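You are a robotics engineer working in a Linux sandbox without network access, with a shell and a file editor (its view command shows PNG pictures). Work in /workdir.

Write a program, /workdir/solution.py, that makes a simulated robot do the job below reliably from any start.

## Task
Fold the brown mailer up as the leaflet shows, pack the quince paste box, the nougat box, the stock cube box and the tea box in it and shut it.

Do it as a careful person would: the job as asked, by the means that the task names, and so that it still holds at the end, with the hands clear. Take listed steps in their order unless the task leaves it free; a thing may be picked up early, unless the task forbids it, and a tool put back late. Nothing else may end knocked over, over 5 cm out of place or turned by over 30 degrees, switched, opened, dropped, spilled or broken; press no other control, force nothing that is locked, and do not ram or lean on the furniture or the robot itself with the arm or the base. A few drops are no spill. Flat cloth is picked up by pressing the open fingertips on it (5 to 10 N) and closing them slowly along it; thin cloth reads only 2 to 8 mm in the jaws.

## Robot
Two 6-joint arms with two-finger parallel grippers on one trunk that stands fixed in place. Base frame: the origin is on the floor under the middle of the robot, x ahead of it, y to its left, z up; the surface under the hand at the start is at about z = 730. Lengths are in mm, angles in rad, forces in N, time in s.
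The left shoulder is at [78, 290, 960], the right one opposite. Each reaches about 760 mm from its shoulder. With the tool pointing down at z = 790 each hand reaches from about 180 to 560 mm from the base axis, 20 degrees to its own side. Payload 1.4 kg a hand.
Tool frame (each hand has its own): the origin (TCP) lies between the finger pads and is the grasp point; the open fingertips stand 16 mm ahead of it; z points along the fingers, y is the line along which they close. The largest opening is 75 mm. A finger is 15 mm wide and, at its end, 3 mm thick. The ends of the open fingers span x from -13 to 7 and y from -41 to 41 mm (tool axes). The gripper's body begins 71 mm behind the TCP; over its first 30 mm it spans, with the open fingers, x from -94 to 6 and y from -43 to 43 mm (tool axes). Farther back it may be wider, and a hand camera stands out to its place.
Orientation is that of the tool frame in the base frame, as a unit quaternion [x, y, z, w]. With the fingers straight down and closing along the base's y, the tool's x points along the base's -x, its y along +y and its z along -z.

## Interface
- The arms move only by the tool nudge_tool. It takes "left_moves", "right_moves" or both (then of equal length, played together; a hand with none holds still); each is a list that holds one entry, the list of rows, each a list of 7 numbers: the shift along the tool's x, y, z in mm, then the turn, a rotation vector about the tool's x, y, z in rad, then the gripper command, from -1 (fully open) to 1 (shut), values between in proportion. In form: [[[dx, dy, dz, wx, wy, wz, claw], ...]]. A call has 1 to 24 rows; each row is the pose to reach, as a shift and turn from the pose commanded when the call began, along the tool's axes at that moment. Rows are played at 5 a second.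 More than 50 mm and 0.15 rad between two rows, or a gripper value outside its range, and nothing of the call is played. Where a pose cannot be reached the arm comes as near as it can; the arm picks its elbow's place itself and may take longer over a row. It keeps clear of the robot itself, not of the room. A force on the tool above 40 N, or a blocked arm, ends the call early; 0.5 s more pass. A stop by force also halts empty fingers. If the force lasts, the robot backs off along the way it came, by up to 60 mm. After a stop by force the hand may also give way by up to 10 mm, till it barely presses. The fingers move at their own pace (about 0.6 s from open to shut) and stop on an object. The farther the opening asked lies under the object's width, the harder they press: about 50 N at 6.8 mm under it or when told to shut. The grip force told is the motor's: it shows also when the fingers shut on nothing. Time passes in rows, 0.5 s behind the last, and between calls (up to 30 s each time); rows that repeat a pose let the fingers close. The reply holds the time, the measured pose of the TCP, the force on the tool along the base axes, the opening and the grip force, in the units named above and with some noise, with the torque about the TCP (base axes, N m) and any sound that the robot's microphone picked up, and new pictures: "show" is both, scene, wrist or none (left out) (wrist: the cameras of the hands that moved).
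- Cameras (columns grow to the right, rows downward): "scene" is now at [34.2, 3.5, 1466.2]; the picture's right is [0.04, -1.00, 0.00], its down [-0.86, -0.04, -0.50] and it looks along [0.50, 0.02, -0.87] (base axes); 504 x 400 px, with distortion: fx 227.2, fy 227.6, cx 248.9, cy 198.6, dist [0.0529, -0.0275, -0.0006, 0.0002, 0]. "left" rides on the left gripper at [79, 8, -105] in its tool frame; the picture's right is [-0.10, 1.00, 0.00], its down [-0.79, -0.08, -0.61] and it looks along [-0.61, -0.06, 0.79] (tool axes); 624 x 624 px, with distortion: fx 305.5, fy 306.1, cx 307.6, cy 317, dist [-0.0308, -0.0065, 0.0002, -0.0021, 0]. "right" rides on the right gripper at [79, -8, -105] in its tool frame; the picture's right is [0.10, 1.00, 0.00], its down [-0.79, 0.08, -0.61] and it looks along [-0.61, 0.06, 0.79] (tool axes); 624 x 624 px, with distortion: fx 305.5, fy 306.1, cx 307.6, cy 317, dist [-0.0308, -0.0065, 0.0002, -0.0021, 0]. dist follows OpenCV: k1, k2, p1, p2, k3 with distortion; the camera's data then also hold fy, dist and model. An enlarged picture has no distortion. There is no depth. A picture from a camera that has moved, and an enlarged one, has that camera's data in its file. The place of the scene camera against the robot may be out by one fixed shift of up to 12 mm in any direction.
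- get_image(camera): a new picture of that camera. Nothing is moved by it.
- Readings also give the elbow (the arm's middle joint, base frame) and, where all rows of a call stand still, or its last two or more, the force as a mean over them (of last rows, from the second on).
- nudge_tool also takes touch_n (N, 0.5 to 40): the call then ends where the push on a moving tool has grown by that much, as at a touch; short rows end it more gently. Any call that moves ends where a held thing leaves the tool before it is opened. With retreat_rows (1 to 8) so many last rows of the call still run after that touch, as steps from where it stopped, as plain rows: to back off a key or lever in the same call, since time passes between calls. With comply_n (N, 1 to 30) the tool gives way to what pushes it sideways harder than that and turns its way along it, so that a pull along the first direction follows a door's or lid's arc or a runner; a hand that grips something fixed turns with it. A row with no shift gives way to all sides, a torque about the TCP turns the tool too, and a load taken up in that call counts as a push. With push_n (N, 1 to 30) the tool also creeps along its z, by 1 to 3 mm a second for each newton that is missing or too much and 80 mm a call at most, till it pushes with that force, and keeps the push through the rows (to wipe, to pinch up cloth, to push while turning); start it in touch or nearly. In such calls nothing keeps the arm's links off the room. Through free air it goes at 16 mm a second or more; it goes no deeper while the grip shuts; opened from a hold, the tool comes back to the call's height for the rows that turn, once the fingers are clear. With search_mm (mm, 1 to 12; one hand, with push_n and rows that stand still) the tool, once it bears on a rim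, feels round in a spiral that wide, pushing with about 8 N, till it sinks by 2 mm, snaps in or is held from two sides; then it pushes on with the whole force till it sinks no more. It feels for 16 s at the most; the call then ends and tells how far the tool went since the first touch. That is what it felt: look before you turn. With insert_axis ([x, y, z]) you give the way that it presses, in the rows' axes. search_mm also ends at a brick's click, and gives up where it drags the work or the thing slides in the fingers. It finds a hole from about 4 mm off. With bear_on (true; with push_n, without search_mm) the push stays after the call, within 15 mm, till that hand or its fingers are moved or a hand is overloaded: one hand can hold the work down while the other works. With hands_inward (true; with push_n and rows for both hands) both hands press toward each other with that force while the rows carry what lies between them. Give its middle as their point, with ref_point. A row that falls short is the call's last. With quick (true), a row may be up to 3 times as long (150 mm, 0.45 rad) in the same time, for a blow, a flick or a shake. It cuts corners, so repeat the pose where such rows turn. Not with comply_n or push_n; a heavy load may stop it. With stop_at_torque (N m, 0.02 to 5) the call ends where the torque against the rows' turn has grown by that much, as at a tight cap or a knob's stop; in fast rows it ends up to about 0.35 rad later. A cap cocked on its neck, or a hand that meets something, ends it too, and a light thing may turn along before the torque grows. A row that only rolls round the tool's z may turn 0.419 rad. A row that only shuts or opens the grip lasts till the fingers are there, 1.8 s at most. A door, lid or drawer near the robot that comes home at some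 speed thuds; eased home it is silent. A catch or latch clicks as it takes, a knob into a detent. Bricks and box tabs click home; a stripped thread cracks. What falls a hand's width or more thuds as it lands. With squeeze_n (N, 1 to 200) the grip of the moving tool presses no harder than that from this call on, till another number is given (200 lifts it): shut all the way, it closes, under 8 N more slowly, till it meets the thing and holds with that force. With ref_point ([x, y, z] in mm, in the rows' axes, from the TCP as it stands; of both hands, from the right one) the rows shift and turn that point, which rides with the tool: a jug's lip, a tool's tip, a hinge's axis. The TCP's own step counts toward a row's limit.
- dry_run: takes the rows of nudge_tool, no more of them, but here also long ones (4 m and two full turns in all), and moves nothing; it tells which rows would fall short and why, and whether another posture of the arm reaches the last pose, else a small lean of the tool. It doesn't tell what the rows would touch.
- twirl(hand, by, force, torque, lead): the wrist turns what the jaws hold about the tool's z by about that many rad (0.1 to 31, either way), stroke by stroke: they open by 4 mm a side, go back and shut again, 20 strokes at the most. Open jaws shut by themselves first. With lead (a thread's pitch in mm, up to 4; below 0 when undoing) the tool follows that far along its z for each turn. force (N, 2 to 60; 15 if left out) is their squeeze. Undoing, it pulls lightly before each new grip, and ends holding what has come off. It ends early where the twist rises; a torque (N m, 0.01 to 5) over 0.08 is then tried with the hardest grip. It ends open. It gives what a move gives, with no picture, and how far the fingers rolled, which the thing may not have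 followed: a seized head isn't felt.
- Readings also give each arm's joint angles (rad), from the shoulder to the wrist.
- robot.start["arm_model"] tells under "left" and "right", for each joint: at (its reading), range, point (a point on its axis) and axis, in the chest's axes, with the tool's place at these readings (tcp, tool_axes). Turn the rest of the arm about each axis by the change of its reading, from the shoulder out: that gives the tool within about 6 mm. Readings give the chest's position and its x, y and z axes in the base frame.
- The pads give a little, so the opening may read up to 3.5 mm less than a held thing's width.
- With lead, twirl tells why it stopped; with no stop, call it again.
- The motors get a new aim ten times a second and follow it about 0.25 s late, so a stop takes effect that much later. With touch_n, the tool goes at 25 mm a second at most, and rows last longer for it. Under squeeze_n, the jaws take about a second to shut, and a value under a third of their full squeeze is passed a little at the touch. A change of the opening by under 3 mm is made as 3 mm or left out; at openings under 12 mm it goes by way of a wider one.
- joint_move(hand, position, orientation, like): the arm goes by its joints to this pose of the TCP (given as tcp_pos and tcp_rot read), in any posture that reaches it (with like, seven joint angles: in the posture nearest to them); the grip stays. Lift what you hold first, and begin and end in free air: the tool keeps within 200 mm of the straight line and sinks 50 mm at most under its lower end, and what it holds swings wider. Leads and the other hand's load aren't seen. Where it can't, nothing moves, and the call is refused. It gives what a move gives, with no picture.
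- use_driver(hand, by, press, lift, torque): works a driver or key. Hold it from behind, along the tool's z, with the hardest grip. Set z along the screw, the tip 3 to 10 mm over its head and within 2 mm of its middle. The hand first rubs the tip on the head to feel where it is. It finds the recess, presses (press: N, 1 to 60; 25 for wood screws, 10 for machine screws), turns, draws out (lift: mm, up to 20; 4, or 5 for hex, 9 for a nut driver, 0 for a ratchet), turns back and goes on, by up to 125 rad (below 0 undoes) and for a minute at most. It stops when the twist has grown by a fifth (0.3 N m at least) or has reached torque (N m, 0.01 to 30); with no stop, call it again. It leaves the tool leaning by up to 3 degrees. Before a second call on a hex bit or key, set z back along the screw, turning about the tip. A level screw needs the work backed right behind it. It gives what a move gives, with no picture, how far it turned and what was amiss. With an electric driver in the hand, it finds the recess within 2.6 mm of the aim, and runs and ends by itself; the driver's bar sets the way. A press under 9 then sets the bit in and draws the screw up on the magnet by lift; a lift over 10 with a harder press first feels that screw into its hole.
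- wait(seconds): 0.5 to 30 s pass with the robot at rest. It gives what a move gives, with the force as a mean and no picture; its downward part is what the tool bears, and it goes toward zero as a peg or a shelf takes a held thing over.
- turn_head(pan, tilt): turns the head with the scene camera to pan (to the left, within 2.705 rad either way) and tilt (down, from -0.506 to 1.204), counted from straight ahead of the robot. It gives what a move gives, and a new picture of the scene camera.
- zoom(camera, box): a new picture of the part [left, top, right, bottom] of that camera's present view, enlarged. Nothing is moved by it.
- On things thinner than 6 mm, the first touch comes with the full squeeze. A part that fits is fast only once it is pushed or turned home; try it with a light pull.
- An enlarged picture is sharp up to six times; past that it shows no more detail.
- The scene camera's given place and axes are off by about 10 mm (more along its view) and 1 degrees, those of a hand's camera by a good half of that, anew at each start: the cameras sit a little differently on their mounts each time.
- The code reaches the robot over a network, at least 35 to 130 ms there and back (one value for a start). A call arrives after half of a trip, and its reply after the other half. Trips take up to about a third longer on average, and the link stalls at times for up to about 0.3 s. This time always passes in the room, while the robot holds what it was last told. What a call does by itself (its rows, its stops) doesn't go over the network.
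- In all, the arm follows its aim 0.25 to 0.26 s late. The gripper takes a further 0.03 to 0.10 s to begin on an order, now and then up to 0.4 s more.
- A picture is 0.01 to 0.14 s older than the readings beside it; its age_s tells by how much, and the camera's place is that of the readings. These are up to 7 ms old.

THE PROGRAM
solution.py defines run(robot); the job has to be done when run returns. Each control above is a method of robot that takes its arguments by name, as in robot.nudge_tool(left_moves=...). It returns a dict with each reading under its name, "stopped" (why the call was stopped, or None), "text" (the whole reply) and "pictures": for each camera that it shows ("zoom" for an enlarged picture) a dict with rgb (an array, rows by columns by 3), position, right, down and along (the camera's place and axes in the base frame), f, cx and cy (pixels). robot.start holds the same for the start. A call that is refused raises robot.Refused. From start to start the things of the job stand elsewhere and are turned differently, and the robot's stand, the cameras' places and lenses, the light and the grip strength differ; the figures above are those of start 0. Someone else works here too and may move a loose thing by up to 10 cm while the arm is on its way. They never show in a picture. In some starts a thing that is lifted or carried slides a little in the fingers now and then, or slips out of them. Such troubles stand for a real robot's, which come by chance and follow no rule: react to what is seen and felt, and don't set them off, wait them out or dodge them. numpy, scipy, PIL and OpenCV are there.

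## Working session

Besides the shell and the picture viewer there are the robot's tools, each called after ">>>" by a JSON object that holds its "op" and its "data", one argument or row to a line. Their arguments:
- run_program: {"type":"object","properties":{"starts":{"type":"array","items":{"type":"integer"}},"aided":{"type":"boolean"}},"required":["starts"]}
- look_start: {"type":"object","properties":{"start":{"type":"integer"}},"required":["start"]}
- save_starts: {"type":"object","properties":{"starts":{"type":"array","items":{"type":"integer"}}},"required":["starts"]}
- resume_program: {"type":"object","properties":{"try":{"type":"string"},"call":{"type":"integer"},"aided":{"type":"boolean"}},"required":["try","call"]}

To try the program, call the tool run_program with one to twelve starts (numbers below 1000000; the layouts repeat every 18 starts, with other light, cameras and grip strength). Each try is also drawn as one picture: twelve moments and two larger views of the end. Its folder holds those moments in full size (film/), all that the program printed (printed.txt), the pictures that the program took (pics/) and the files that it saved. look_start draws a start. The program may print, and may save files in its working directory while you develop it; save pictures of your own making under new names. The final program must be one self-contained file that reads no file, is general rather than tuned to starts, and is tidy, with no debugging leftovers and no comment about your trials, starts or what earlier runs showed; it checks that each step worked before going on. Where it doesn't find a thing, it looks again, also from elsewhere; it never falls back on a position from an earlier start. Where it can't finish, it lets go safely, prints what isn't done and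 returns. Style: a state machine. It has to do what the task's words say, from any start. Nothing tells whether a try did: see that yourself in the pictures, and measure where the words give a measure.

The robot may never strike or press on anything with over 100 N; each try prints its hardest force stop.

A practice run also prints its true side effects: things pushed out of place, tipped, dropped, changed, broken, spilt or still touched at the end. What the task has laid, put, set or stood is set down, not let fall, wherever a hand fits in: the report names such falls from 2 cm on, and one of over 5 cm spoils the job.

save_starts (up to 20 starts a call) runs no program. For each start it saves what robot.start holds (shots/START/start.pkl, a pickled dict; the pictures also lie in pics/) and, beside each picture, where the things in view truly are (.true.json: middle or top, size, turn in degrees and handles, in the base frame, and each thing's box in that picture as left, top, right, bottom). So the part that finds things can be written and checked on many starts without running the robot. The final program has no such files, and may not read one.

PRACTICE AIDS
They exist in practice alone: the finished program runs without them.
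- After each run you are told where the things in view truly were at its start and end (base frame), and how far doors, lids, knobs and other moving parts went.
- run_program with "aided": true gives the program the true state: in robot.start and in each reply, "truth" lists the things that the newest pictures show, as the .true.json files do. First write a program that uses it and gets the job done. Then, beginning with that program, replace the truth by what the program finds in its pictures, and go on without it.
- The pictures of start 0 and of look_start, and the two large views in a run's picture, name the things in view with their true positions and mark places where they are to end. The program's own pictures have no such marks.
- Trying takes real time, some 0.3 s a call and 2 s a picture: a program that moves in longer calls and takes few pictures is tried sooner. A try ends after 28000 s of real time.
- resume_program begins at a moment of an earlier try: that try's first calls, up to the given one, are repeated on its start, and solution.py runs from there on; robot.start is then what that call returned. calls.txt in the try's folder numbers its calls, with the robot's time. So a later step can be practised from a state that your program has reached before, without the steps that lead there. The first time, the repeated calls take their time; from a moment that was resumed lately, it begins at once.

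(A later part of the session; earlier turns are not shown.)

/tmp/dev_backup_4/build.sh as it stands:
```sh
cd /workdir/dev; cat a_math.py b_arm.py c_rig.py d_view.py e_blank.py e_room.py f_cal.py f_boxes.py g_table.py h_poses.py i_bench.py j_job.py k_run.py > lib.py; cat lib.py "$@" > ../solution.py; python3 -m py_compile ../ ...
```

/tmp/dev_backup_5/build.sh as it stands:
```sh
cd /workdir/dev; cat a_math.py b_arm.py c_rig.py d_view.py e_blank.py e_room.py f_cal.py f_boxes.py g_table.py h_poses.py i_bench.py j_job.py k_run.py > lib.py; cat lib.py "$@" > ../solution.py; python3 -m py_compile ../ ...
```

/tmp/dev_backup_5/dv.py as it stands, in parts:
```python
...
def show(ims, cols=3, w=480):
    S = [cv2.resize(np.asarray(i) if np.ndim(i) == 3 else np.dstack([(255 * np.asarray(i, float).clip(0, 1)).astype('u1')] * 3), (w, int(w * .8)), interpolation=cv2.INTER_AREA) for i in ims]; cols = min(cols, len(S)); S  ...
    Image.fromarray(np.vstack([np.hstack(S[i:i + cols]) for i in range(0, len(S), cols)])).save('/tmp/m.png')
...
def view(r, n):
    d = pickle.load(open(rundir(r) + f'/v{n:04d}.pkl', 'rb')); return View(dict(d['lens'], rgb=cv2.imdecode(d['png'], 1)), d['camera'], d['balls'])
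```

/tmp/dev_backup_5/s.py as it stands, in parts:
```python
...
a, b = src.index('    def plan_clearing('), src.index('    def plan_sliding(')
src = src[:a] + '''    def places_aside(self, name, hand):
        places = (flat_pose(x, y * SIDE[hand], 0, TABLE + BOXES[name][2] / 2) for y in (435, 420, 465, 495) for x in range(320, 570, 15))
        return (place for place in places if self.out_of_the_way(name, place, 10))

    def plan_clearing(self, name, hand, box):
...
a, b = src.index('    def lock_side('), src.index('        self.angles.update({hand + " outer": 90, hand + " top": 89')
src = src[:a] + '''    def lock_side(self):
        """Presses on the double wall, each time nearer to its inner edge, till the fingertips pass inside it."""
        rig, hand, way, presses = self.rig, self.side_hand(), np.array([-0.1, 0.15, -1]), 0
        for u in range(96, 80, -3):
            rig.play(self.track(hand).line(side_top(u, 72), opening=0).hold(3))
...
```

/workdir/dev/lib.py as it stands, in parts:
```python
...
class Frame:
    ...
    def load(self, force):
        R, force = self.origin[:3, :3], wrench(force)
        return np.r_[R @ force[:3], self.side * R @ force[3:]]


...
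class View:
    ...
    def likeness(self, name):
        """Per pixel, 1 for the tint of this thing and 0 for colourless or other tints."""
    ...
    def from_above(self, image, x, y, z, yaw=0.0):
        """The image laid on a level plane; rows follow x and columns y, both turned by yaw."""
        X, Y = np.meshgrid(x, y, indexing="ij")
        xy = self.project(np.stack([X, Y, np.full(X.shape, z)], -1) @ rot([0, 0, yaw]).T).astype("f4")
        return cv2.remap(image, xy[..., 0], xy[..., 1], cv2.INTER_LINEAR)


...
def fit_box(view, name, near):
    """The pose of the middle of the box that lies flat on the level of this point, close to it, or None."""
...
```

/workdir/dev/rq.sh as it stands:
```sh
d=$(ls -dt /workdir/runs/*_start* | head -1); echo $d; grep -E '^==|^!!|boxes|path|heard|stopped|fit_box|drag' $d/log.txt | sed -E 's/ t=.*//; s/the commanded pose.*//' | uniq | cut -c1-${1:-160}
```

>>> {"op": "run_program", "data": {
  "starts": [225,226,227,228,230,231]
}}

```text
start 225: the program ran to its end; ended at 803 s after 392 calls; force stops 0; side effects: none; picture: runs/180_start225/film.png
truly, at the start (base frame, mm): brown mailer middle [422.0, -60.0, 731.0], turned 111.0 degrees; quince paste box middle [368.0, 378.0, 739.0], turned -107.0 degrees; brown mailer inside top [419.0, -62.0, 733.0], turned 111.0 degrees; nougat box middle [358.0, -353.0, 739.0], turned 50.0 degrees; stock cube box middle [237.0, 290.0, 739.0], turned 176.0 degrees; tea box middle [539.0, -371.0, 739.0], turned 19.0 degrees; brown mailer left back ear middle [387.0, -202.0, 731.0], turned to 0.0 degrees (shut 90.0, open 0.0); brown mailer left lid wing middle [302.0, -221.0, 731.0], turned to 0.0 degrees (shut 90.0, open 0.0); brown mailer back wall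 middle [343.0, -91.0, 731.0], turned to -0.0 degrees (shut 90.0, open 0.0); brown mailer lid middle [265.0, -120.0, 731.0], turned to -0.0 degrees (shut 90.0, open 0.0); brown mailer left outer wall middle [468.0, -179.0, 731.0], turned to -0.0 degrees (shut 90.0, open 0.0); brown mailer left wall top middle [479.0, -209.0, 731.0], turned to 0.0 degrees (shut 90.0, open 0.0); brown mailer left inner wall middle [490.0, -238.0, 731.0], turned to 0.0 degrees (shut 90.0, open 0.0); brown mailer tuck flap middle [190.0, -149.0, 731.0], turned to -0.0 degrees (shut 90.0, open 0.0); brown mailer right back ear middle [302.0, 22.0, 731.0], turned to 0.0 degrees (shut 90.0, open 0.0); brown mailer right inner wall middle [355.0, 117.0, 731.0], turned to 0.0 degrees (shut 90.0, open 0.0)
truly, at the end (base frame, mm): brown mailer middle [416.0, 1.0, 731.0], turned -91.0 degrees; quince paste box middle [422.0, 36.0, 742.0], turned 179.0 degrees; brown mailer inside top [420.0, 1.0, 733.0], turned -91.0 degrees; nougat box middle [395.0, 5.0, 761.0], turned 92.0 degrees; stock cube box middle [444.0, -7.0, 761.0], turned 89.0 degrees; tea box middle [421.0, -31.0, 742.0], turned -1.0 degrees; brown mailer left wall top middle [417.0, 96.0, 788.0], turned to 91.5 degrees (shut 90.0, open 0.0); brown mailer right wall top middle [414.0, -94.0, 788.0], turned to 92.2 degrees (shut 90.0, open 0.0); brown mailer left front ear middle [385.0, 96.0, 759.0], turned to 89.5 degrees (shut 90.0, open 0.0); brown mailer right front ear middle [382.0, -94.0, 759.0], turned to 89.5 degrees (shut 90.0, open 0.0); brown mailer left outer wall middle [417.0, 99.0, 760.0], turned to 89.5 degrees (shut 90.0, open 0.0); brown mailer right outer wall middle [414.0, -98.0, 760.0], turned to 89.5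 degrees (shut 90.0, open 0.0); brown mailer left inner wall middle [417.0, 92.0, 760.0], turned to 87.8 degrees (shut 90.0, open 0.0); brown mailer left lid wing middle [417.0, 88.0, 765.0], turned to 89.2 degrees (shut 90.0, open 0.0); brown mailer right inner wall middle [414.0, -91.0, 760.0], turned to 87.0 degrees (shut 90.0, open 0.0); brown mailer right lid wing middle [414.0, -86.0, 765.0], turned to 89.6 degrees (shut 90.0, open 0.0)
truly, parts that move: brown mailer left back ear turns from 90 (shut) to 0 (open) degrees: 0 at the start, 0 to 91.4 on the way, 89.5 at the end; brown mailer left lid wing turns from 90 (shut) to 0 (open) degrees: 0 at the start, -1.2 to 162.5 on the way, 89.2 at the end; brown mailer back wall turns from 90 (shut) to 0 (open) degrees: -0 at the start, -0 to 138.3 on the way, 91.3 at the end; brown mailer lid turns from 90 (shut) to 0 (open) degrees: -0 at the start, -1.5 to 91.1 on the way, 91.1 at the end; brown mailer left outer wall turns from 90 (shut) to 0 (open) degrees: -0 at the start, -2 to 90.6 on the way, 89.5 at the end; brown mailer left wall top turns from 90 (shut) to 0 (open) degrees: 0 at the start, 0 to 92.7 on the way, 91.5 at the end; brown mailer left inner wall turns from 90 (shut) to 0 (open) degrees: 0 at the start, 0 to 109.4 on the way, 87.8 at the end; brown mailer tuck flap turns from 90 (shut) to 0 (open) degrees: -0 at the start, -1 to 136.1 on the way, 88.5 at the end
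The mailer is folded, packed and shut.

start 226: the program ran to its end; ended at 819 s after 405 calls; force stops 0; side effects: none; picture: runs/180_start226/film.png
truly, at the start (base frame, mm): brown mailer middle [442.0, 18.0, 731.0], turned -98.0 degrees; quince paste box middle [586.0, 232.0, 739.0], turned -3.0 degrees; brown mailer inside top [446.0, 17.0, 733.0], turned -98.0 degrees; nougat box middle [577.0, -325.0, 739.0], turned -42.0 degrees; stock cube box middle [462.0, 293.0, 739.0], turned 23.0 degrees; tea box middle [411.0, -419.0, 739.0], turned 159.0 degrees; brown mailer front wall middle [358.0, 29.0, 731.0], turned to 0.0 degrees (shut 90.0, open 0.0); brown mailer left front ear middle [374.0, 147.0, 731.0], turned to -0.0 degrees (shut 90.0, open 0.0); brown mailer right front ear middle [343.0, -90.0, 731.0], turned to -0.0 degrees (shut 90.0, open 0.0); brown mailer right inner wall middle [417.0, -171.0, 731.0], turned to 0.0 degrees (shut 90.0, open 0.0); brown mailer right wall top middle [421.0, -140.0, 731.0], turned to 0.0 degrees (shut 90.0, open 0.0); brown mailer right outer wall middle [425.0, -108.0, 731.0], turned to -0.0 degrees (shut 90.0, open 0.0); brown mailer left outer wall middle [458.0, 144.0, 731.0], turned to -0.0 degrees (shut 90.0, open 0.0); brown mailer left wall top middle [462.0, 175.0, 731.0], turned to 0.0 degrees (shut 90.0, open 0.0); brown mailer left inner wall middle [467.0, 206.0, 731.0], turned to 0.0 degrees (shut 90.0, open 0.0); brown mailer right back ear middle [509.0, -112.0, 731.0], turned to 0.0 degrees (shut 90.0, open 0.0)
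truly, at the end (base frame, mm): brown mailer middle [409.0, -3.0, 731.0], turned -92.0 degrees; quince paste box middle [418.0, 32.0, 742.0], turned -2.0 degrees; brown mailer inside top [413.0, -3.0, 733.0], turned -92.0 degrees; nougat box middle [388.0, 0.0, 761.0], turned 87.0 degrees; stock cube box middle [434.0, -23.0, 761.0], turned -97.0 degrees; tea box middle [416.0, -36.0, 742.0], turned 177.0 degrees; brown mailer right wall top middle [405.0, -98.0, 788.0], turned to 92.0 degrees (shut 90.0, open 0.0); brown mailer left wall top middle [413.0, 92.0, 788.0], turned to 91.7 degrees (shut 90.0, open 0.0); brown mailer right front ear middle [373.0, -97.0, 759.0], turned to 89.5 degrees (shut 90.0, open 0.0); brown mailer left front ear middle [381.0, 93.0, 759.0], turned to 89.5 degrees (shut 90.0, open 0.0); brown mailer right outer wall middle [405.0, -102.0, 760.0], turned to 89.5 degrees (shut 90.0, open 0.0); brown mailer left outer wall middle [413.0, 95.0, 760.0], turned to 89.5 degrees (shut 90.0, open 0.0); brown mailer right inner wall middle [405.0, -95.0, 760.0], turned to 87.3 degrees (shut 90.0, open 0.0); brown mailer right lid wing middle [405.0, -91.0, 765.0], turned to 88.9 degrees (shut 90.0, open 0.0); brown mailer left inner wall middle [412.0, 88.0, 760.0], turned to 87.6 degrees (shut 90.0, open 0.0); brown mailer left lid wing middle [412.0, 84.0, 765.0], turned to 89.0 degrees (shut 90.0, open 0.0)
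truly, parts that move: brown mailer front wall turns from 90 (shut) to 0 (open) degrees: 0 at the start, -2.7 to 121 on the way, 89.1 at the end; brown mailer left front ear turns from 90 (shut) to 0 (open) degrees: -0 at the start, -0 to 93.1 on the way, 89.5 at the end; brown mailer right front ear turns from 90 (shut) to 0 (open) degrees: -0 at the start, -0.1 to 90.7 on the way, 89.5 at the end; brown mailer right inner wall turns from 90 (shut) to 0 (open) degrees: 0 at the start, -0.2 to 111.2 on the way, 87.3 at the end; brown mailer right wall top turns from 90 (shut) to 0 (open) degrees: 0 at the start, -0.2 to 98.3 on the way, 92 at the end; brown mailer right outer wall turns from 90 (shut) to 0 (open) degrees: -0 at the start, -1.8 to 90.5 on the way, 89.5 at the end; brown mailer left outer wall turns from 90 (shut) to 0 (open) degrees: -0 at the start, -2.1 to 90.6 on the way, 89.5 at the end; brown mailer left wall top turns from 90 (shut) to 0 (open) degrees: 0 at the start, 0 to 92.9 on the way, 91.7 at the end
clear: the nougat box is not where it was seen
The mailer is folded, packed and shut.

start 227: the program ran to its end; ended at 790 s after 379 calls; force stops 0; side effects: none; picture: runs/180_start227/film.png
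truly, at the start (base frame, mm): brown mailer middle [392.0, 9.0, 731.0], turned -80.0 degrees; quince paste box middle [584.0, 423.0, 739.0], turned 153.0 degrees; brown mailer inside top [396.0, 10.0, 733.0], turned -80.0 degrees; nougat box middle [426.0, -305.0, 739.0], turned -129.0 degrees; stock cube box middle [591.0, 259.0, 739.0], turned -99.0 degrees; tea box middle [580.0, -180.0, 739.0], turned -139.0 degrees; brown mailer right front ear middle [330.0, -123.0, 731.0], turned to -0.0 degrees (shut 90.0, open 0.0); brown mailer right outer wall middle [414.0, -116.0, 731.0], turned to -0.0 degrees (shut 90.0, open 0.0); brown mailer right wall top middle [419.0, -147.0, 731.0], turned to 0.0 degrees (shut 90.0, open 0.0); brown mailer right inner wall middle [425.0, -178.0, 731.0], turned to 0.0 degrees (shut 90.0, open 0.0); brown mailer front wall middle [309.0, -5.0, 731.0], turned to 0.0 degrees (shut 90.0, open 0.0); brown mailer right back ear middle [495.0, -94.0, 731.0], turned to 0.0 degrees (shut 90.0, open 0.0); brown mailer back wall middle [476.0, 24.0, 731.0], turned to -0.0 degrees (shut 90.0, open 0.0); brown mailer left front ear middle [289.0, 113.0, 731.0], turned to -0.0 degrees (shut 90.0, open 0.0); brown mailer left outer wall middle [370.0, 135.0, 731.0], turned to -0.0 degrees (shut 90.0, open 0.0); brown mailer right lid wing middle [577.0, -68.0, 731.0], turned to 0.0 degrees (shut 90.0, open 0.0)
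truly, at the end (base frame, mm): brown mailer middle [411.0, -1.0, 731.0], turned -92.0 degrees; quince paste box middle [417.0, 33.0, 742.0], turned 177.0 degrees; brown mailer inside top [415.0, -1.0, 733.0], turned -92.0 degrees; nougat box middle [393.0, 3.0, 761.0], turned -93.0 degrees; stock cube box middle [439.0, -5.0, 761.0], turned 88.0 degrees; tea box middle [419.0, -35.0, 742.0], turned 177.0 degrees; brown mailer right wall top middle [407.0, -96.0, 788.0], turned to 91.7 degrees (shut 90.0, open 0.0); brown mailer left wall top middle [415.0, 94.0, 788.0], turned to 92.3 degrees (shut 90.0, open 0.0); brown mailer left front ear middle [383.0, 96.0, 759.0], turned to 89.5 degrees (shut 90.0, open 0.0); brown mailer right front ear middle [375.0, -94.0, 759.0], turned to 89.5 degrees (shut 90.0, open 0.0); brown mailer right outer wall middle [407.0, -99.0, 760.0], turned to 89.5 degrees (shut 90.0, open 0.0); brown mailer left outer wall middle [415.0, 98.0, 760.0], turned to 89.5 degrees (shut 90.0, open 0.0); brown mailer right inner wall middle [407.0, -92.0, 760.0], turned to 87.6 degrees (shut 90.0, open 0.0); brown mailer right lid wing middle [407.0, -88.0, 765.0], turned to 88.9 degrees (shut 90.0, open 0.0); brown mailer left inner wall middle [415.0, 91.0, 760.0], turned to 87.0 degrees (shut 90.0, open 0.0); brown mailer left lid wing middle [415.0, 87.0, 765.0], turned to 88.9 degrees (shut 90.0, open 0.0)
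truly, parts that move: brown mailer right front ear turns from 90 (shut) to 0 (open) degrees: -0 at the start, -0 to 91.3 on the way, 89.5 at the end; brown mailer right outer wall turns from 90 (shut) to 0 (open) degrees: -0 at the start, -2.1 to 90.5 on the way, 89.5 at the end; brown mailer right wall top turns from 90 (shut) to 0 (open) degrees: 0 at the start, -0.2 to 92.7 on the way, 91.7 at the end; brown mailer right inner wall turns from 90 (shut) to 0 (open) degrees: 0 at the start, -0.1 to 110.8 on the way, 87.6 at the end; brown mailer front wall turns from 90 (shut) to 0 (open) degrees: 0 at the start, -2.3 to 120.8 on the way, 89.1 at the end; brown mailer right back ear turns from 90 (shut) to 0 (open) degrees: 0 at the start, 0 to 90.5 on the way, 89.5 at the end; brown mailer back wall turns from 90 (shut) to 0 (open) degrees: -0 at the start, -0 to 138.3 on the way, 91.3 at the end; brown mailer left front ear turns from 90 (shut) to 0 (open) degrees: -0 at the start, -0 to 91 on the way, 89.5 at the end
The mailer is folded, packed and shut.

start 228: the program ran to its end; ended at 804 s after 387 calls; force stops 2, the hardest at 40 N; side effects: none; picture: runs/180_start228/film.png
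truly, at the start (base frame, mm): brown mailer middle [519.0, 24.0, 732.0], turned 49.0 degrees; quince paste box middle [614.0, 389.0, 739.0], turned 148.0 degrees; brown mailer inside top [516.0, 26.0, 733.0], turned 49.0 degrees; nougat box middle [420.0, -191.0, 739.0], turned -179.0 degrees; stock cube box middle [472.0, 487.0, 739.0], turned 33.0 degrees; tea box middle [624.0, -183.0, 739.0], turned -166.0 degrees; brown mailer left back ear middle [378.0, -12.0, 732.0], turned to 0.0 degrees (shut 90.0, open 0.0); brown mailer tuck flap middle [332.0, 187.0, 731.0], turned to 0.0 degrees (shut 90.0, open 0.0); brown mailer left lid wing middle [321.0, 54.0, 732.0], turned to 0.0 degrees (shut 90.0, open 0.0); brown mailer left inner wall middle [394.0, -120.0, 732.0], turned to 0.0 degrees (shut 90.0, open 0.0); brown mailer left wall top middle [415.0, -96.0, 732.0], turned to 0.0 degrees (shut 90.0, open 0.0); brown mailer lid middle [392.0, 134.0, 732.0], turned to 0.0 degrees (shut 90.0, open 0.0); brown mailer left outer wall middle [436.0, -72.0, 732.0], turned to 0.0 degrees (shut 90.0, open 0.0); brown mailer right lid wing middle [462.0, 216.0, 732.0], turned to 0.0 degrees (shut 90.0, open 0.0); brown mailer back wall middle [455.0, 80.0, 732.0], turned to -0.0 degrees (shut 90.0, open 0.0); brown mailer left front ear middle [504.0, -122.0, 732.0], turned to -0.0 degrees (shut 90.0, open 0.0)
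truly, at the end (base frame, mm): brown mailer middle [406.0, -1.0, 731.0], turned -92.0 degrees; quince paste box middle [412.0, 35.0, 742.0], turned 178.0 degrees; brown mailer inside top [410.0, -1.0, 733.0], turned -92.0 degrees; nougat box middle [386.0, 6.0, 761.0], turned -94.0 degrees; stock cube box middle [435.0, -6.0, 761.0], turned -92.0 degrees; tea box middle [420.0, -34.0, 742.0], turned 178.0 degrees; brown mailer right wall top middle [403.0, -96.0, 788.0], turned to 91.3 degrees (shut 90.0, open 0.0); brown mailer right front ear middle [371.0, -95.0, 759.0], turned to 89.5 degrees (shut 90.0, open 0.0); brown mailer left wall top middle [409.0, 94.0, 788.0], turned to 92.1 degrees (shut 90.0, open 0.0); brown mailer right outer wall middle [403.0, -99.0, 760.0], turned to 89.5 degrees (shut 90.0, open 0.0); brown mailer right inner wall middle [404.0, -92.0, 760.0], turned to 88.0 degrees (shut 90.0, open 0.0); brown mailer left outer wall middle [409.0, 98.0, 760.0], turned to 89.5 degrees (shut 90.0, open 0.0); brown mailer right lid wing middle [404.0, -88.0, 765.0], turned to 88.9 degrees (shut 90.0, open 0.0)
truly, parts that move: brown mailer left back ear turns from 90 (shut) to 0 (open) degrees: 0 at the start, -98.8 to 161.4 on the way, 89.5 at the end; brown mailer tuck flap turns from 90 (shut) to 0 (open) degrees: 0 at the start, 0 to 142.2 on the way, 88.5 at the end; brown mailer left lid wing turns from 90 (shut) to 0 (open) degrees: 0 at the start, -3.8 to 162.9 on the way, 88.9 at the end; brown mailer left inner wall turns from 90 (shut) to 0 (open) degrees: 0 at the start, 0 to 109.9 on the way, 87.1 at the end; brown mailer left wall top turns from 90 (shut) to 0 (open) degrees: 0 at the start, 0 to 98.3 on the way, 92.1 at the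 end; brown mailer lid turns from 90 (shut) to 0 (open) degrees: 0 at the start, -1.4 to 91.1 on the way, 91 at the end; brown mailer left outer wall turns from 90 (shut) to 0 (open) degrees: 0 at the start, -7.1 to 90.4 on the way, 89.5 at the end; brown mailer right lid wing turns from 90 (shut) to 0 (open) degrees: 0 at the start, -1.2 to 161.3 on the way, 88.9 at the end
clear: a move was cut short: stopped in row 6 (right hand): the held thing left the tool; the commanded pose is now the measured one
The mailer is folded, packed and shut.

start 230: the program ran to its end; ended at 823 s after 377 calls; force stops 0; side effects: none; picture: runs/180_start230/film.png
truly, at the start (base frame, mm): brown mailer middle [448.0, 68.0, 731.0], turned -90.0 degrees; quince paste box middle [609.0, 252.0, 739.0], turned -175.0 degrees; brown mailer inside top [452.0, 68.0, 733.0], turned -90.0 degrees; nougat box middle [464.0, -359.0, 739.0], turned -113.0 degrees; stock cube box middle [495.0, 337.0, 739.0], turned 114.0 degrees; tea box middle [554.0, -218.0, 739.0], turned 103.0 degrees; brown mailer right front ear middle [364.0, -52.0, 731.0], turned to -0.0 degrees (shut 90.0, open 0.0); brown mailer right inner wall middle [448.0, -122.0, 731.0], turned to 0.0 degrees (shut 90.0, open 0.0); brown mailer right wall top middle [448.0, -91.0, 731.0], turned to 0.0 degrees (shut 90.0, open 0.0); brown mailer right outer wall middle [448.0, -59.0, 731.0], turned to -0.0 degrees (shut 90.0, open 0.0); brown mailer front wall middle [363.0, 68.0, 731.0], turned to 0.0 degrees (shut 90.0, open 0.0); brown mailer right back ear middle [532.0, -52.0, 731.0], turned to 0.0 degrees (shut 90.0, open 0.0); brown mailer back wall middle [533.0, 68.0, 731.0], turned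 to -0.0 degrees (shut 90.0, open 0.0); brown mailer left front ear middle [365.0, 188.0, 731.0], turned to -0.0 degrees (shut 90.0, open 0.0); brown mailer right lid wing middle [617.0, -40.0, 731.0], turned to 0.0 degrees (shut 90.0, open 0.0); brown mailer left inner wall middle [448.0, 258.0, 731.0], turned to 0.0 degrees (shut 90.0, open 0.0)
truly, at the end (base frame, mm): brown mailer middle [404.0, 0.0, 731.0], turned -93.0 degrees; quince paste box middle [416.0, 36.0, 742.0], turned 177.0 degrees; brown mailer inside top [408.0, -1.0, 733.0], turned -93.0 degrees; nougat box middle [383.0, 7.0, 761.0], turned -88.0 degrees; stock cube box middle [433.0, -16.0, 761.0], turned -93.0 degrees; tea box middle [417.0, -36.0, 742.0], turned -3.0 degrees; brown mailer right wall top middle [400.0, -96.0, 788.0], turned to 92.0 degrees (shut 90.0, open 0.0); brown mailer left wall top middle [409.0, 95.0, 788.0], turned to 90.7 degrees (shut 90.0, open 0.0); brown mailer left front ear middle [377.0, 96.0, 759.0], turned to 89.5 degrees (shut 90.0, open 0.0); brown mailer right front ear middle [368.0, -94.0, 759.0], turned to 89.5 degrees (shut 90.0, open 0.0); brown mailer right outer wall middle [400.0, -99.0, 760.0], turned to 89.5 degrees (shut 90.0, open 0.0); brown mailer left outer wall middle [409.0, 98.0, 760.0], turned to 89.5 degrees (shut 90.0, open 0.0); brown mailer left inner wall middle [409.0, 91.0, 760.0], turned to 88.6 degrees (shut 90.0, open 0.0); brown mailer right inner wall middle [400.0, -92.0, 760.0], turned to 87.3 degrees (shut 90.0, open 0.0); brown mailer right lid wing middle [400.0, -88.0, 765.0], turned to 89.0 degrees (shut 90.0, open 0.0); brown mailer left lid wing middle [409.0, 87.0, 765.0], turned to 89.6 degrees (shut 90.0,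 open 0.0)
truly, parts that move: brown mailer right front ear turns from 90 (shut) to 0 (open) degrees: -0 at the start, -0 to 90.6 on the way, 89.5 at the end; brown mailer right inner wall turns from 90 (shut) to 0 (open) degrees: 0 at the start, 0 to 110.9 on the way, 87.3 at the end; brown mailer right wall top turns from 90 (shut) to 0 (open) degrees: 0 at the start, 0 to 98.5 on the way, 92 at the end; brown mailer right outer wall turns from 90 (shut) to 0 (open) degrees: -0 at the start, -0.3 to 90.4 on the way, 89.5 at the end; brown mailer front wall turns from 90 (shut) to 0 (open) degrees: 0 at the start, -2.1 to 120.5 on the way, 89.1 at the end; brown mailer right back ear turns from 90 (shut) to 0 (open) degrees: 0 at the start, -91.7 to 162.3 on the way, 89.5 at the end; brown mailer back wall turns from 90 (shut) to 0 (open) degrees: -0 at the start, -0 to 138.6 on the way, 91.3 at the end; brown mailer left front ear turns from 90 (shut) to 0 (open) degrees: -0 at the start, -0 to 92.7 on the way, 89.5 at the end
The mailer is folded, packed and shut.

start 231: the program ran to its end; ended at 773 s after 351 calls; force stops 0; side effects: none; picture: runs/180_start231/film.png
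truly, at the start (base frame, mm): brown mailer middle [407.0, 88.0, 731.0], turned -115.0 degrees; quince paste box middle [401.0, 312.0, 739.0], turned -118.0 degrees; brown mailer inside top [410.0, 87.0, 733.0], turned -115.0 degrees; nougat box middle [437.0, -299.0, 739.0], turned -171.0 degrees; stock cube box middle [457.0, 485.0, 739.0], turned 122.0 degrees; tea box middle [559.0, -198.0, 739.0], turned -120.0 degrees; brown mailer right inner wall middle [326.0, -84.0, 731.0], turned to 0.0 degrees (shut 90.0, open 0.0); brown mailer right wall top middle [339.0, -55.0, 731.0], turned to 0.0 degrees (shut 90.0, open 0.0); brown mailer right outer wall middle [353.0, -26.0, 731.0], turned to -0.0 degrees (shut 90.0, open 0.0); brown mailer right front ear middle [280.0, 16.0, 731.0], turned to -0.0 degrees (shut 90.0, open 0.0); brown mailer right back ear middle [431.0, -56.0, 731.0], turned to 0.0 degrees (shut 90.0, open 0.0); brown mailer front wall middle [330.0, 125.0, 731.0], turned to 0.0 degrees (shut 90.0, open 0.0); brown mailer right lid wing middle [514.0, -81.0, 731.0], turned to 0.0 degrees (shut 90.0, open 0.0); brown mailer left front ear middle [382.0, 232.0, 731.0], turned to -0.0 degrees (shut 90.0, open 0.0); brown mailer back wall middle [484.0, 52.0, 731.0], turned to -0.0 degrees (shut 90.0, open 0.0); brown mailer left outer wall middle [461.0, 203.0, 731.0], turned to -0.0 degrees (shut 90.0, open 0.0)
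truly, at the end (base frame, mm): brown mailer middle [397.0, -6.0, 731.0], turned -92.0 degrees; quince paste box middle [403.0, 31.0, 742.0], turned 177.0 degrees; brown mailer inside top [401.0, -6.0, 733.0], turned -92.0 degrees; nougat box middle [376.0, 6.0, 761.0], turned -84.0 degrees; stock cube box middle [426.0, -11.0, 761.0], turned -92.0 degrees; tea box middle [408.0, -42.0, 742.0], turned 178.0 degrees; brown mailer right wall top middle [394.0, -101.0, 788.0], turned to 92.4 degrees (shut 90.0, open 0.0); brown mailer right front ear middle [362.0, -100.0, 759.0], turned to 89.5 degrees (shut 90.0, open 0.0); brown mailer right outer wall middle [393.0, -104.0, 760.0], turned to 89.5 degrees (shut 90.0, open 0.0); brown mailer left wall top middle [400.0, 89.0, 788.0], turned to 91.8 degrees (shut 90.0, open 0.0); brown mailer right inner wall middle [394.0, -97.0, 760.0], turned to 86.9 degrees (shut 90.0, open 0.0); brown mailer right lid wing middle [394.0, -93.0, 765.0], turned to 88.9 degrees (shut 90.0, open 0.0); brown mailer left outer wall middle [400.0, 93.0, 760.0], turned to 89.5 degrees (shut 90.0, open 0.0)
truly, parts that move: brown mailer right inner wall turns from 90 (shut) to 0 (open) degrees: 0 at the start, -0.5 to 97.9 on the way, 86.9 at the end; brown mailer right wall top turns from 90 (shut) to 0 (open) degrees: 0 at the start, -1.3 to 98.4 on the way, 92.4 at the end; brown mailer right outer wall turns from 90 (shut) to 0 (open) degrees: -0 at the start, -4.1 to 90.4 on the way, 89.5 at the end; brown mailer right front ear turns from 90 (shut) to 0 (open) degrees: -0 at the start, -0 to 90.4 on the way, 89.5 at the end; brown mailer right back ear turns from 90 (shut) to 0 (open) degrees: 0 at the start, -94.2 to 161.3 on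 the way, 89.5 at the end; brown mailer front wall turns from 90 (shut) to 0 (open) degrees: 0 at the start, -1.7 to 120.5 on the way, 89.1 at the end; brown mailer right lid wing turns from 90 (shut) to 0 (open) degrees: 0 at the start, -3.2 to 162.6 on the way, 88.9 at the end; brown mailer left front ear turns from 90 (shut) to 0 (open) degrees: -0 at the start, -0 to 93.9 on the way, 89.5 at the end
The mailer is folded, packed and shut.
```

View /workdir/runs/180_start228/film.png

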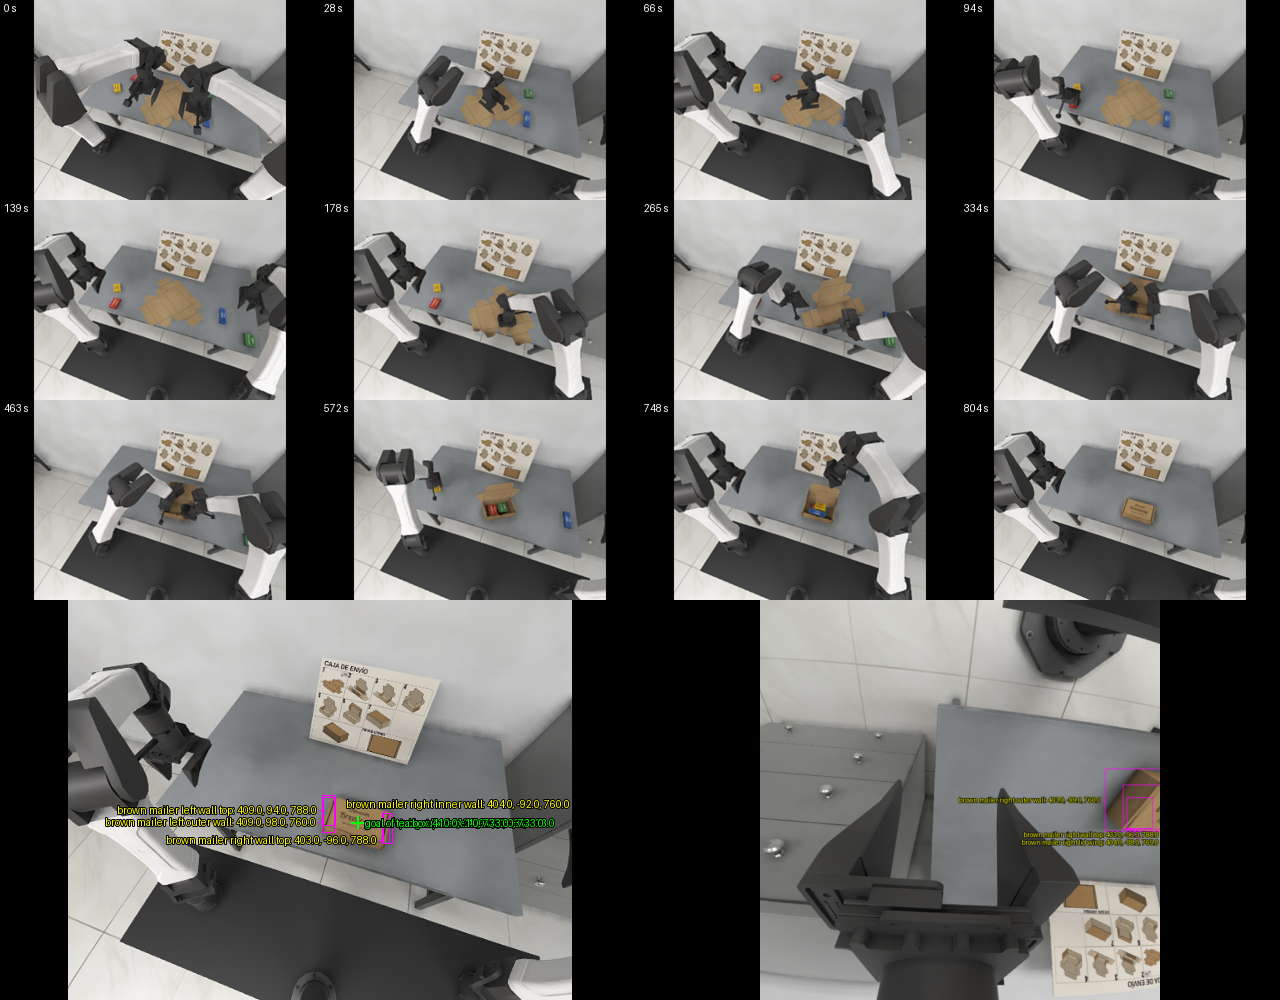

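```bash
cd /workdir/runs; head -3 180_start228/calls.txt | cut -c1-250; grep -n -i -E "force|stop" 180_start228/calls.txt | cut -c1-250 | head; echo; grep -v nudge 180_start226/calls.txt | sed -n 1,40p | cut -c1-110; ls 180_start226/pics | head -70 | tr '\n' ' '
```

```text
1 0.8 s joint_move
2 1.6 s joint_move
3 5.2 s nudge_tool

1 0.8 s joint_move
2 1.5 s joint_move
4 4.8 s zoom
5 5.0 s zoom
6 5.1 s zoom
16 38.6 s zoom
26 72.7 s zoom
27 73.8 s zoom
28 74.0 s zoom
29 74.1 s zoom
30 74.2 s zoom
31 74.3 s zoom
32 74.4 s zoom
33 74.5 s zoom
34 74.7 s zoom
35 74.8 s zoom
43 92.5 s zoom
44 92.6 s zoom
45 92.7 s zoom
46 92.8 s zoom
47 92.9 s zoom
48 93.0 s zoom
49 93.1 s zoom
50 93.2 s zoom
58 108.1 s zoom
59 108.1 s zoom
60 108.2 s zoom
61 108.3 s zoom
62 108.4 s zoom
63 108.5 s zoom
64 108.6 s zoom
65 108.7 s zoom
68 115.7 s zoom
69 115.8 s zoom
72 122.6 s zoom
73 122.7 s zoom
76 129.5 s zoom
77 129.6 s zoom
78 130.7 s wait
79 131.5 s joint_move
000_left.json 000_left.png 000_right.json 000_right.png 000_scene.json 000_scene.png 004_zoom.json 004_zoom.png 005_zoom.json 005_zoom.png 006_zoom.json 006_zoom.png 008_left.json 008_left.png 009_left.json 009_left.png 011_left.json 011_left.png 012_left.json 012_left.png 016_left.json 016_left.png 017_left.json 017_left.png 018_left.json 018_left.png 021_zoom.json 021_zoom.png 022_right.json 022_right.png 024_right.json 024_right.png 025_right.json 025_right.png 027_right.json 027_right.png 031_right.json 031_right.png 032_right.json 032_right.png 033_right.json 033_right.png 036_zoom.json 036_zoom.png 037_zoom.json 037_zoom.png 039_zoom.json 039_zoom.png 040_zoom.json 040_zoom.png 041_zoom.json 041_zoom.png 042_zoom.json 042_zoom.png 043_zoom.json 043_zoom.png 044_zoom.json 044_zoom.png 045_zoom.json 045_zoom.png 046_zoom.json 046_zoom.png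 047_left.json 047_left.png 056_zoom.json 056_zoom.png 057_zoom.json 057_zoom.png 058_zoom.json 058_zoom.png 
```

```bash
cd /workdir/dev; ls /workdir/runs/180_start226/pics | grep png | sed -n 36,62p | tr '\n' ' '; cat > t2.py <<'EOF'
from dv import *
fs = [f for f in sorted(glob.glob('/workdir/runs/180_start226/pics/*_right.png')) if 75 < int(f.split('/')[-1][:3]) < 135]
print(fs)
show([np.array(Image.open(f).convert('RGB')) for f in fs[:6]], 3, 420)
EOF
python3 t2.py
```

```text
059_zoom.png 060_zoom.png 061_zoom.png 062_zoom.png 063_zoom.png 064_right.png 074_zoom.png 075_zoom.png 076_zoom.png 077_zoom.png 078_zoom.png 079_zoom.png 080_zoom.png 081_zoom.png 082_right.png 085_zoom.png 086_zoom.png 087_right.png 090_zoom.png 091_zoom.png 092_right.png 095_zoom.png 096_zoom.png 103_zoom.png 104_zoom.png 105_zoom.png 106_zoom.png ['/workdir/runs/180_start226/pics/082_right.png', '/workdir/runs/180_start226/pics/087_right.png', '/workdir/runs/180_start226/pics/092_right.png', '/workdir/runs/180_start226/pics/112_right.png']
```

View /tmp/m.png

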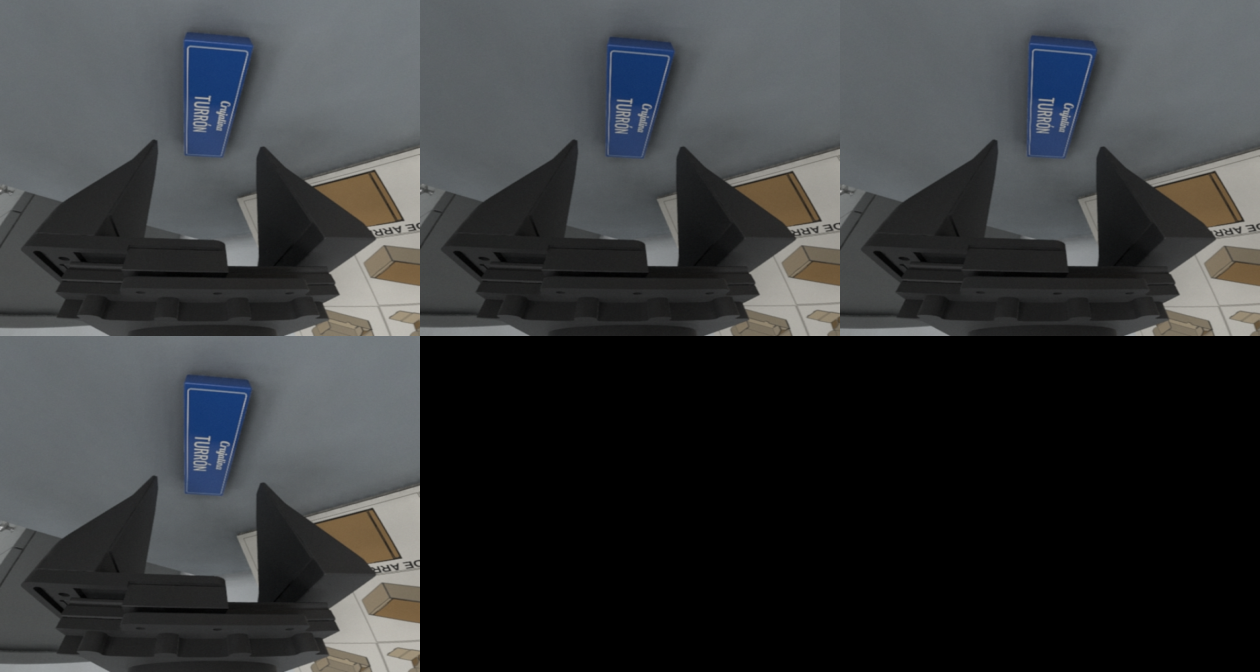

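```bash
cd /workdir/dev; echo "WATCH=(); STOP='place'" > /tmp/set.py; sh build.sh z_dev.py /tmp/set.py; sed -n 1,125p z_dev.py | grep -n -E "STOP|fit_box|v%|v\{" | cut -c1-200
```

```text
59:    rig.robot.view = v; pickle.dump(dict(lens=v.lens, png=cv2.imencode('.png', v.rgb)[1], camera=v.camera, balls=v.balls), open(f'v{rig.robot.n:04d}.pkl', 'wb'))
72:_fit_box = fit_box
73:def fit_box(view, name, near):
74:    r = _fit_box(view, name, near); t = truth(RIG[0].robot.last)[0].get(name, {})
75:    note(f'[{RIG[0].robot.n}]   fit_box', name, None if r is None else (r[:3, 3], round(math.degrees(yaw_of(r)), 1)), '| true', t.get('centre'), t.get('yaw'), t.get('tilt'))
102:RIG = [None]; JOB = [None]; RESUME = None; STOP = None; WATCH = ()
105:    if state == STOP: raise KeyboardInterrupt
```

>>> {"op": "run_program", "data": {
  "starts": [226],
  "aided": true
}}

```text
start 226: the program ran to its end; ended at 171 s after 123 calls; force stops 0; side effects: none; picture: runs/181_start226/film.png
truly, at the start (base frame, mm): brown mailer middle [442.0, 18.0, 731.0], turned -98.0 degrees; quince paste box middle [586.0, 232.0, 739.0], turned -3.0 degrees; brown mailer inside top [446.0, 17.0, 733.0], turned -98.0 degrees; nougat box middle [577.0, -325.0, 739.0], turned -42.0 degrees; stock cube box middle [462.0, 293.0, 739.0], turned 23.0 degrees; tea box middle [411.0, -419.0, 739.0], turned 159.0 degrees; brown mailer front wall middle [358.0, 29.0, 731.0], turned to 0.0 degrees (shut 90.0, open 0.0); brown mailer left front ear middle [374.0, 147.0, 731.0], turned to -0.0 degrees (shut 90.0, open 0.0); brown mailer right front ear middle [343.0, -90.0, 731.0], turned to -0.0 degrees (shut 90.0, open 0.0); brown mailer right inner wall middle [417.0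, -171.0, 731.0], turned to 0.0 degrees (shut 90.0, open 0.0); brown mailer right wall top middle [421.0, -140.0, 731.0], turned to 0.0 degrees (shut 90.0, open 0.0); brown mailer right outer wall middle [425.0, -108.0, 731.0], turned to -0.0 degrees (shut 90.0, open 0.0); brown mailer left outer wall middle [458.0, 144.0, 731.0], turned to -0.0 degrees (shut 90.0, open 0.0); brown mailer left wall top middle [462.0, 175.0, 731.0], turned to 0.0 degrees (shut 90.0, open 0.0); brown mailer left inner wall middle [467.0, 206.0, 731.0], turned to 0.0 degrees (shut 90.0, open 0.0); brown mailer right back ear middle [509.0, -112.0, 731.0], turned to 0.0 degrees (shut 90.0, open 0.0)
truly, at the end (base frame, mm): brown mailer middle [442.0, 18.0, 731.0], turned -98.0 degrees; quince paste box middle [363.0, 434.0, 739.0], turned -2.0 degrees; brown mailer inside top [446.0, 17.0, 733.0], turned -98.0 degrees; nougat box middle [480.0, -440.0, 739.0], turned -1.0 degrees; stock cube box middle [482.0, 438.0, 739.0], turned -1.0 degrees; tea box middle [348.0, -439.0, 739.0], turned 179.0 degrees; brown mailer left inner wall middle [467.0, 206.0, 731.0], turned to 0.0 degrees (shut 90.0, open 0.0); brown mailer right inner wall middle [417.0, -171.0, 731.0], turned to 0.0 degrees (shut 90.0, open 0.0); brown mailer left front ear middle [374.0, 147.0, 731.0], turned to -0.0 degrees (shut 90.0, open 0.0); brown mailer left wall top middle [462.0, 175.0, 731.0], turned to 0.0 degrees (shut 90.0, open 0.0); brown mailer right wall top middle [421.0, -140.0, 731.0], turned to 0.0 degrees (shut 90.0, open 0.0); brown mailer left outer wall middle [458.0, 144.0, 731.0], turned to -0.0 degrees (shut 90.0, open 0.0); brown mailer right front ear middle [343.0, -90.0, 731.0], turned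 to -0.0 degrees (shut 90.0, open 0.0)
truly, parts that move: brown mailer front wall turns from 90 (shut) to 0 (open) degrees: 0 at the start, 0 to 0 on the way, 0 at the end; brown mailer left front ear turns from 90 (shut) to 0 (open) degrees: -0 at the start, -0 to -0 on the way, -0 at the end; brown mailer right front ear turns from 90 (shut) to 0 (open) degrees: -0 at the start, -0 to -0 on the way, -0 at the end; brown mailer right inner wall turns from 90 (shut) to 0 (open) degrees: 0 at the start, 0 to 0 on the way, 0 at the end; brown mailer right wall top turns from 90 (shut) to 0 (open) degrees: 0 at the start, 0 to 0 on the way, 0 at the end; brown mailer right outer wall turns from 90 (shut) to 0 (open) degrees: -0 at the start, -0 to -0 on the way, -0 at the end; brown mailer left outer wall turns from 90 (shut) to 0 (open) degrees: -0 at the start, -0 to -0 on the way, -0 at the end; brown mailer left wall top turns from 90 (shut) to 0 (open) degrees: 0 at the start, 0 to 0 on the way, 0 at the end
!! 77 clear the nougat box is not where it was seen clear:1759,put_aside:1749,pick:1525
clear: the nougat box is not where it was seen
```

```bash
cd /workdir/dev; sh rq.sh 130 | grep -E "nougat|!!|runs|=="
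```

```text
/workdir/runs/181_start226
== survey call 0
== calibrate call 6
== calibrate call 16
== lay_out call 26
== clear call 27
[33]   fit_box nougat box (array([ 578.7, -319.1,  739. ]), 138.6) | true [577.0, -325.0, 739.0] -42.0 0
== clear call 42
[48]   fit_box nougat box (array([ 579.1, -319.1,  739. ]), 138.5) | true [577.0, -325.0, 739.0] -42.0 0
== clear call 57
[63]   fit_box nougat box (array([ 578.7, -318.8,  739. ]), -41.6) | true [577.0, -325.0, 739.0] -42.0 0
[66]   fit_box nougat box None | true [577.0, -325.0, 739.0] -42.0 0
[69]   fit_box nougat box (array([ 579.1, -319.1,  739. ]), 138.5) | true [577.0, -325.0, 739.0] -42.0 0
[70]   fit_box nougat box None | true [577.0, -325.0, 739.0] -42.0 0
[73]   fit_box nougat box (array([ 578.7, -319.1,  739. ]), 138.6) | true [577.0, -325.0, 739.0] -42.0 0
[74]   fit_box nougat box None | true [577.0, -325.0, 739.0] -42.0 0
[77]   fit_box nougat box (array([ 578.7, -319.1,  739. ]), -41.4) | true [577.0, -325.0, 739.0] -42.0 0
!! clear Trouble('the nougat box is not where it was seen') clear:1759,put_aside:1749,pick:1525
== recover call 78
== clear call 84
[90]   fit_box nougat box (array([ 579. , -319.2,  739. ]), 138.4) | true [577.0, -325.0, 739.0] -42.0 0
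[93]   fit_box nougat box (array([ 579.3, -315.2,  739. ]), 138.8) | true [577.0, -325.0, 739.0] -42.0 0
== clear call 99
[105]   fit_box nougat box (array([ 484.1, -437. ,  739. ]), 0.3) | true [480.0, -440.0, 739.0] -1.0 0
== clear call 114
[120]   fit_box nougat box (array([ 484., -437.,  739.]), 0.3) | true [480.0, -440.0, 739.0] -1.0 0
== place call 122
```

```bash
cd /workdir/dev; cat > t2.py <<'EOF'
from dv import *
import lib
job = load('181_start226', 66); name = 'nougat box'; ims = []
_ls = lib.least_squares
def ls(*a, **k):
    r = _ls(*a, **k); ALL.append(r); return r
lib.least_squares = ls
for n in (66, 70, 93):
    v = view('181_start226', n); v.white = job.rig.white['right']; ALL = []
    near = np.array([578.7, -319, 730]); r = fit_box(v, name, near); b = min(ALL, key=lambda f: f.cost)
    print(n, r is not None, b.x, np.percentile(np.abs(b.fun), 70), v.camera[:3, 3]); print(b.fun.round(0).astype(int))
    x, y = near[0] + np.arange(-110, 110.0), near[1] + np.arange(-110, 110.0)
    ims += [v.from_above(v.rgb, x, y, 748), v.from_above(v.likeness(name), x, y, 748)]
Image.fromarray(np.hstack([i if i.ndim == 3 else np.dstack([(255 * i).astype('u1')] * 3) for i in ims[:4]])).resize((1320, 330)).save('/tmp/m.png')
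EOF
python3 t2.py
```

```text
66 False [ 579.33 -315.71   -0.7    -0.11] 11.677297024635635 [ 508.43 -263.45  871.13]
[ 0  0  0  0  0 -1 -1 -1 -2 -2  0  2  4  5  7  9 11 13 14 16 17 18 19 19 22 25 28 30 32 31 29 26 22 19 15 11  7  4  0 -2 -1 -1 -1 -1  0  0  0  0  0  0  0  0  1  0  0  0  0  0  0  0]
70 True [ 579.55 -316.42   -0.73    0.53] 0.5177485430875549 [ 507.09 -263.83  872.76]
[ 1  0  0  0  0  0 -1 -1 -1  0  0  0 -1 -1 -1  0  0  0  0  0  0  0  0  0  0  0  1  1  1  1  1  0  0 -1 -1 -1 -2 -2 -2 -1 -1  0  0  0  0  0  0  0  0  0  0  0  0  0  0  0  0  0  1  1]
93 False [ 580.78 -317.5     2.43   -1.5 ] 8.08829225886514 [ 507.75 -263.73  871.76]
[ 0  0  0 -1 -1 -2 -2 -2 -3 -3 -1  0  2  3  5  7  8 10 11 12 13 14 15 15 18 21 23 22 21 20 18 16 13 11  8  5  2  0 -3 -3 -2 -2 -1 -1 -1  0  0  0  0  0  0  1  1  0  0  0  0  0  0  0]
```

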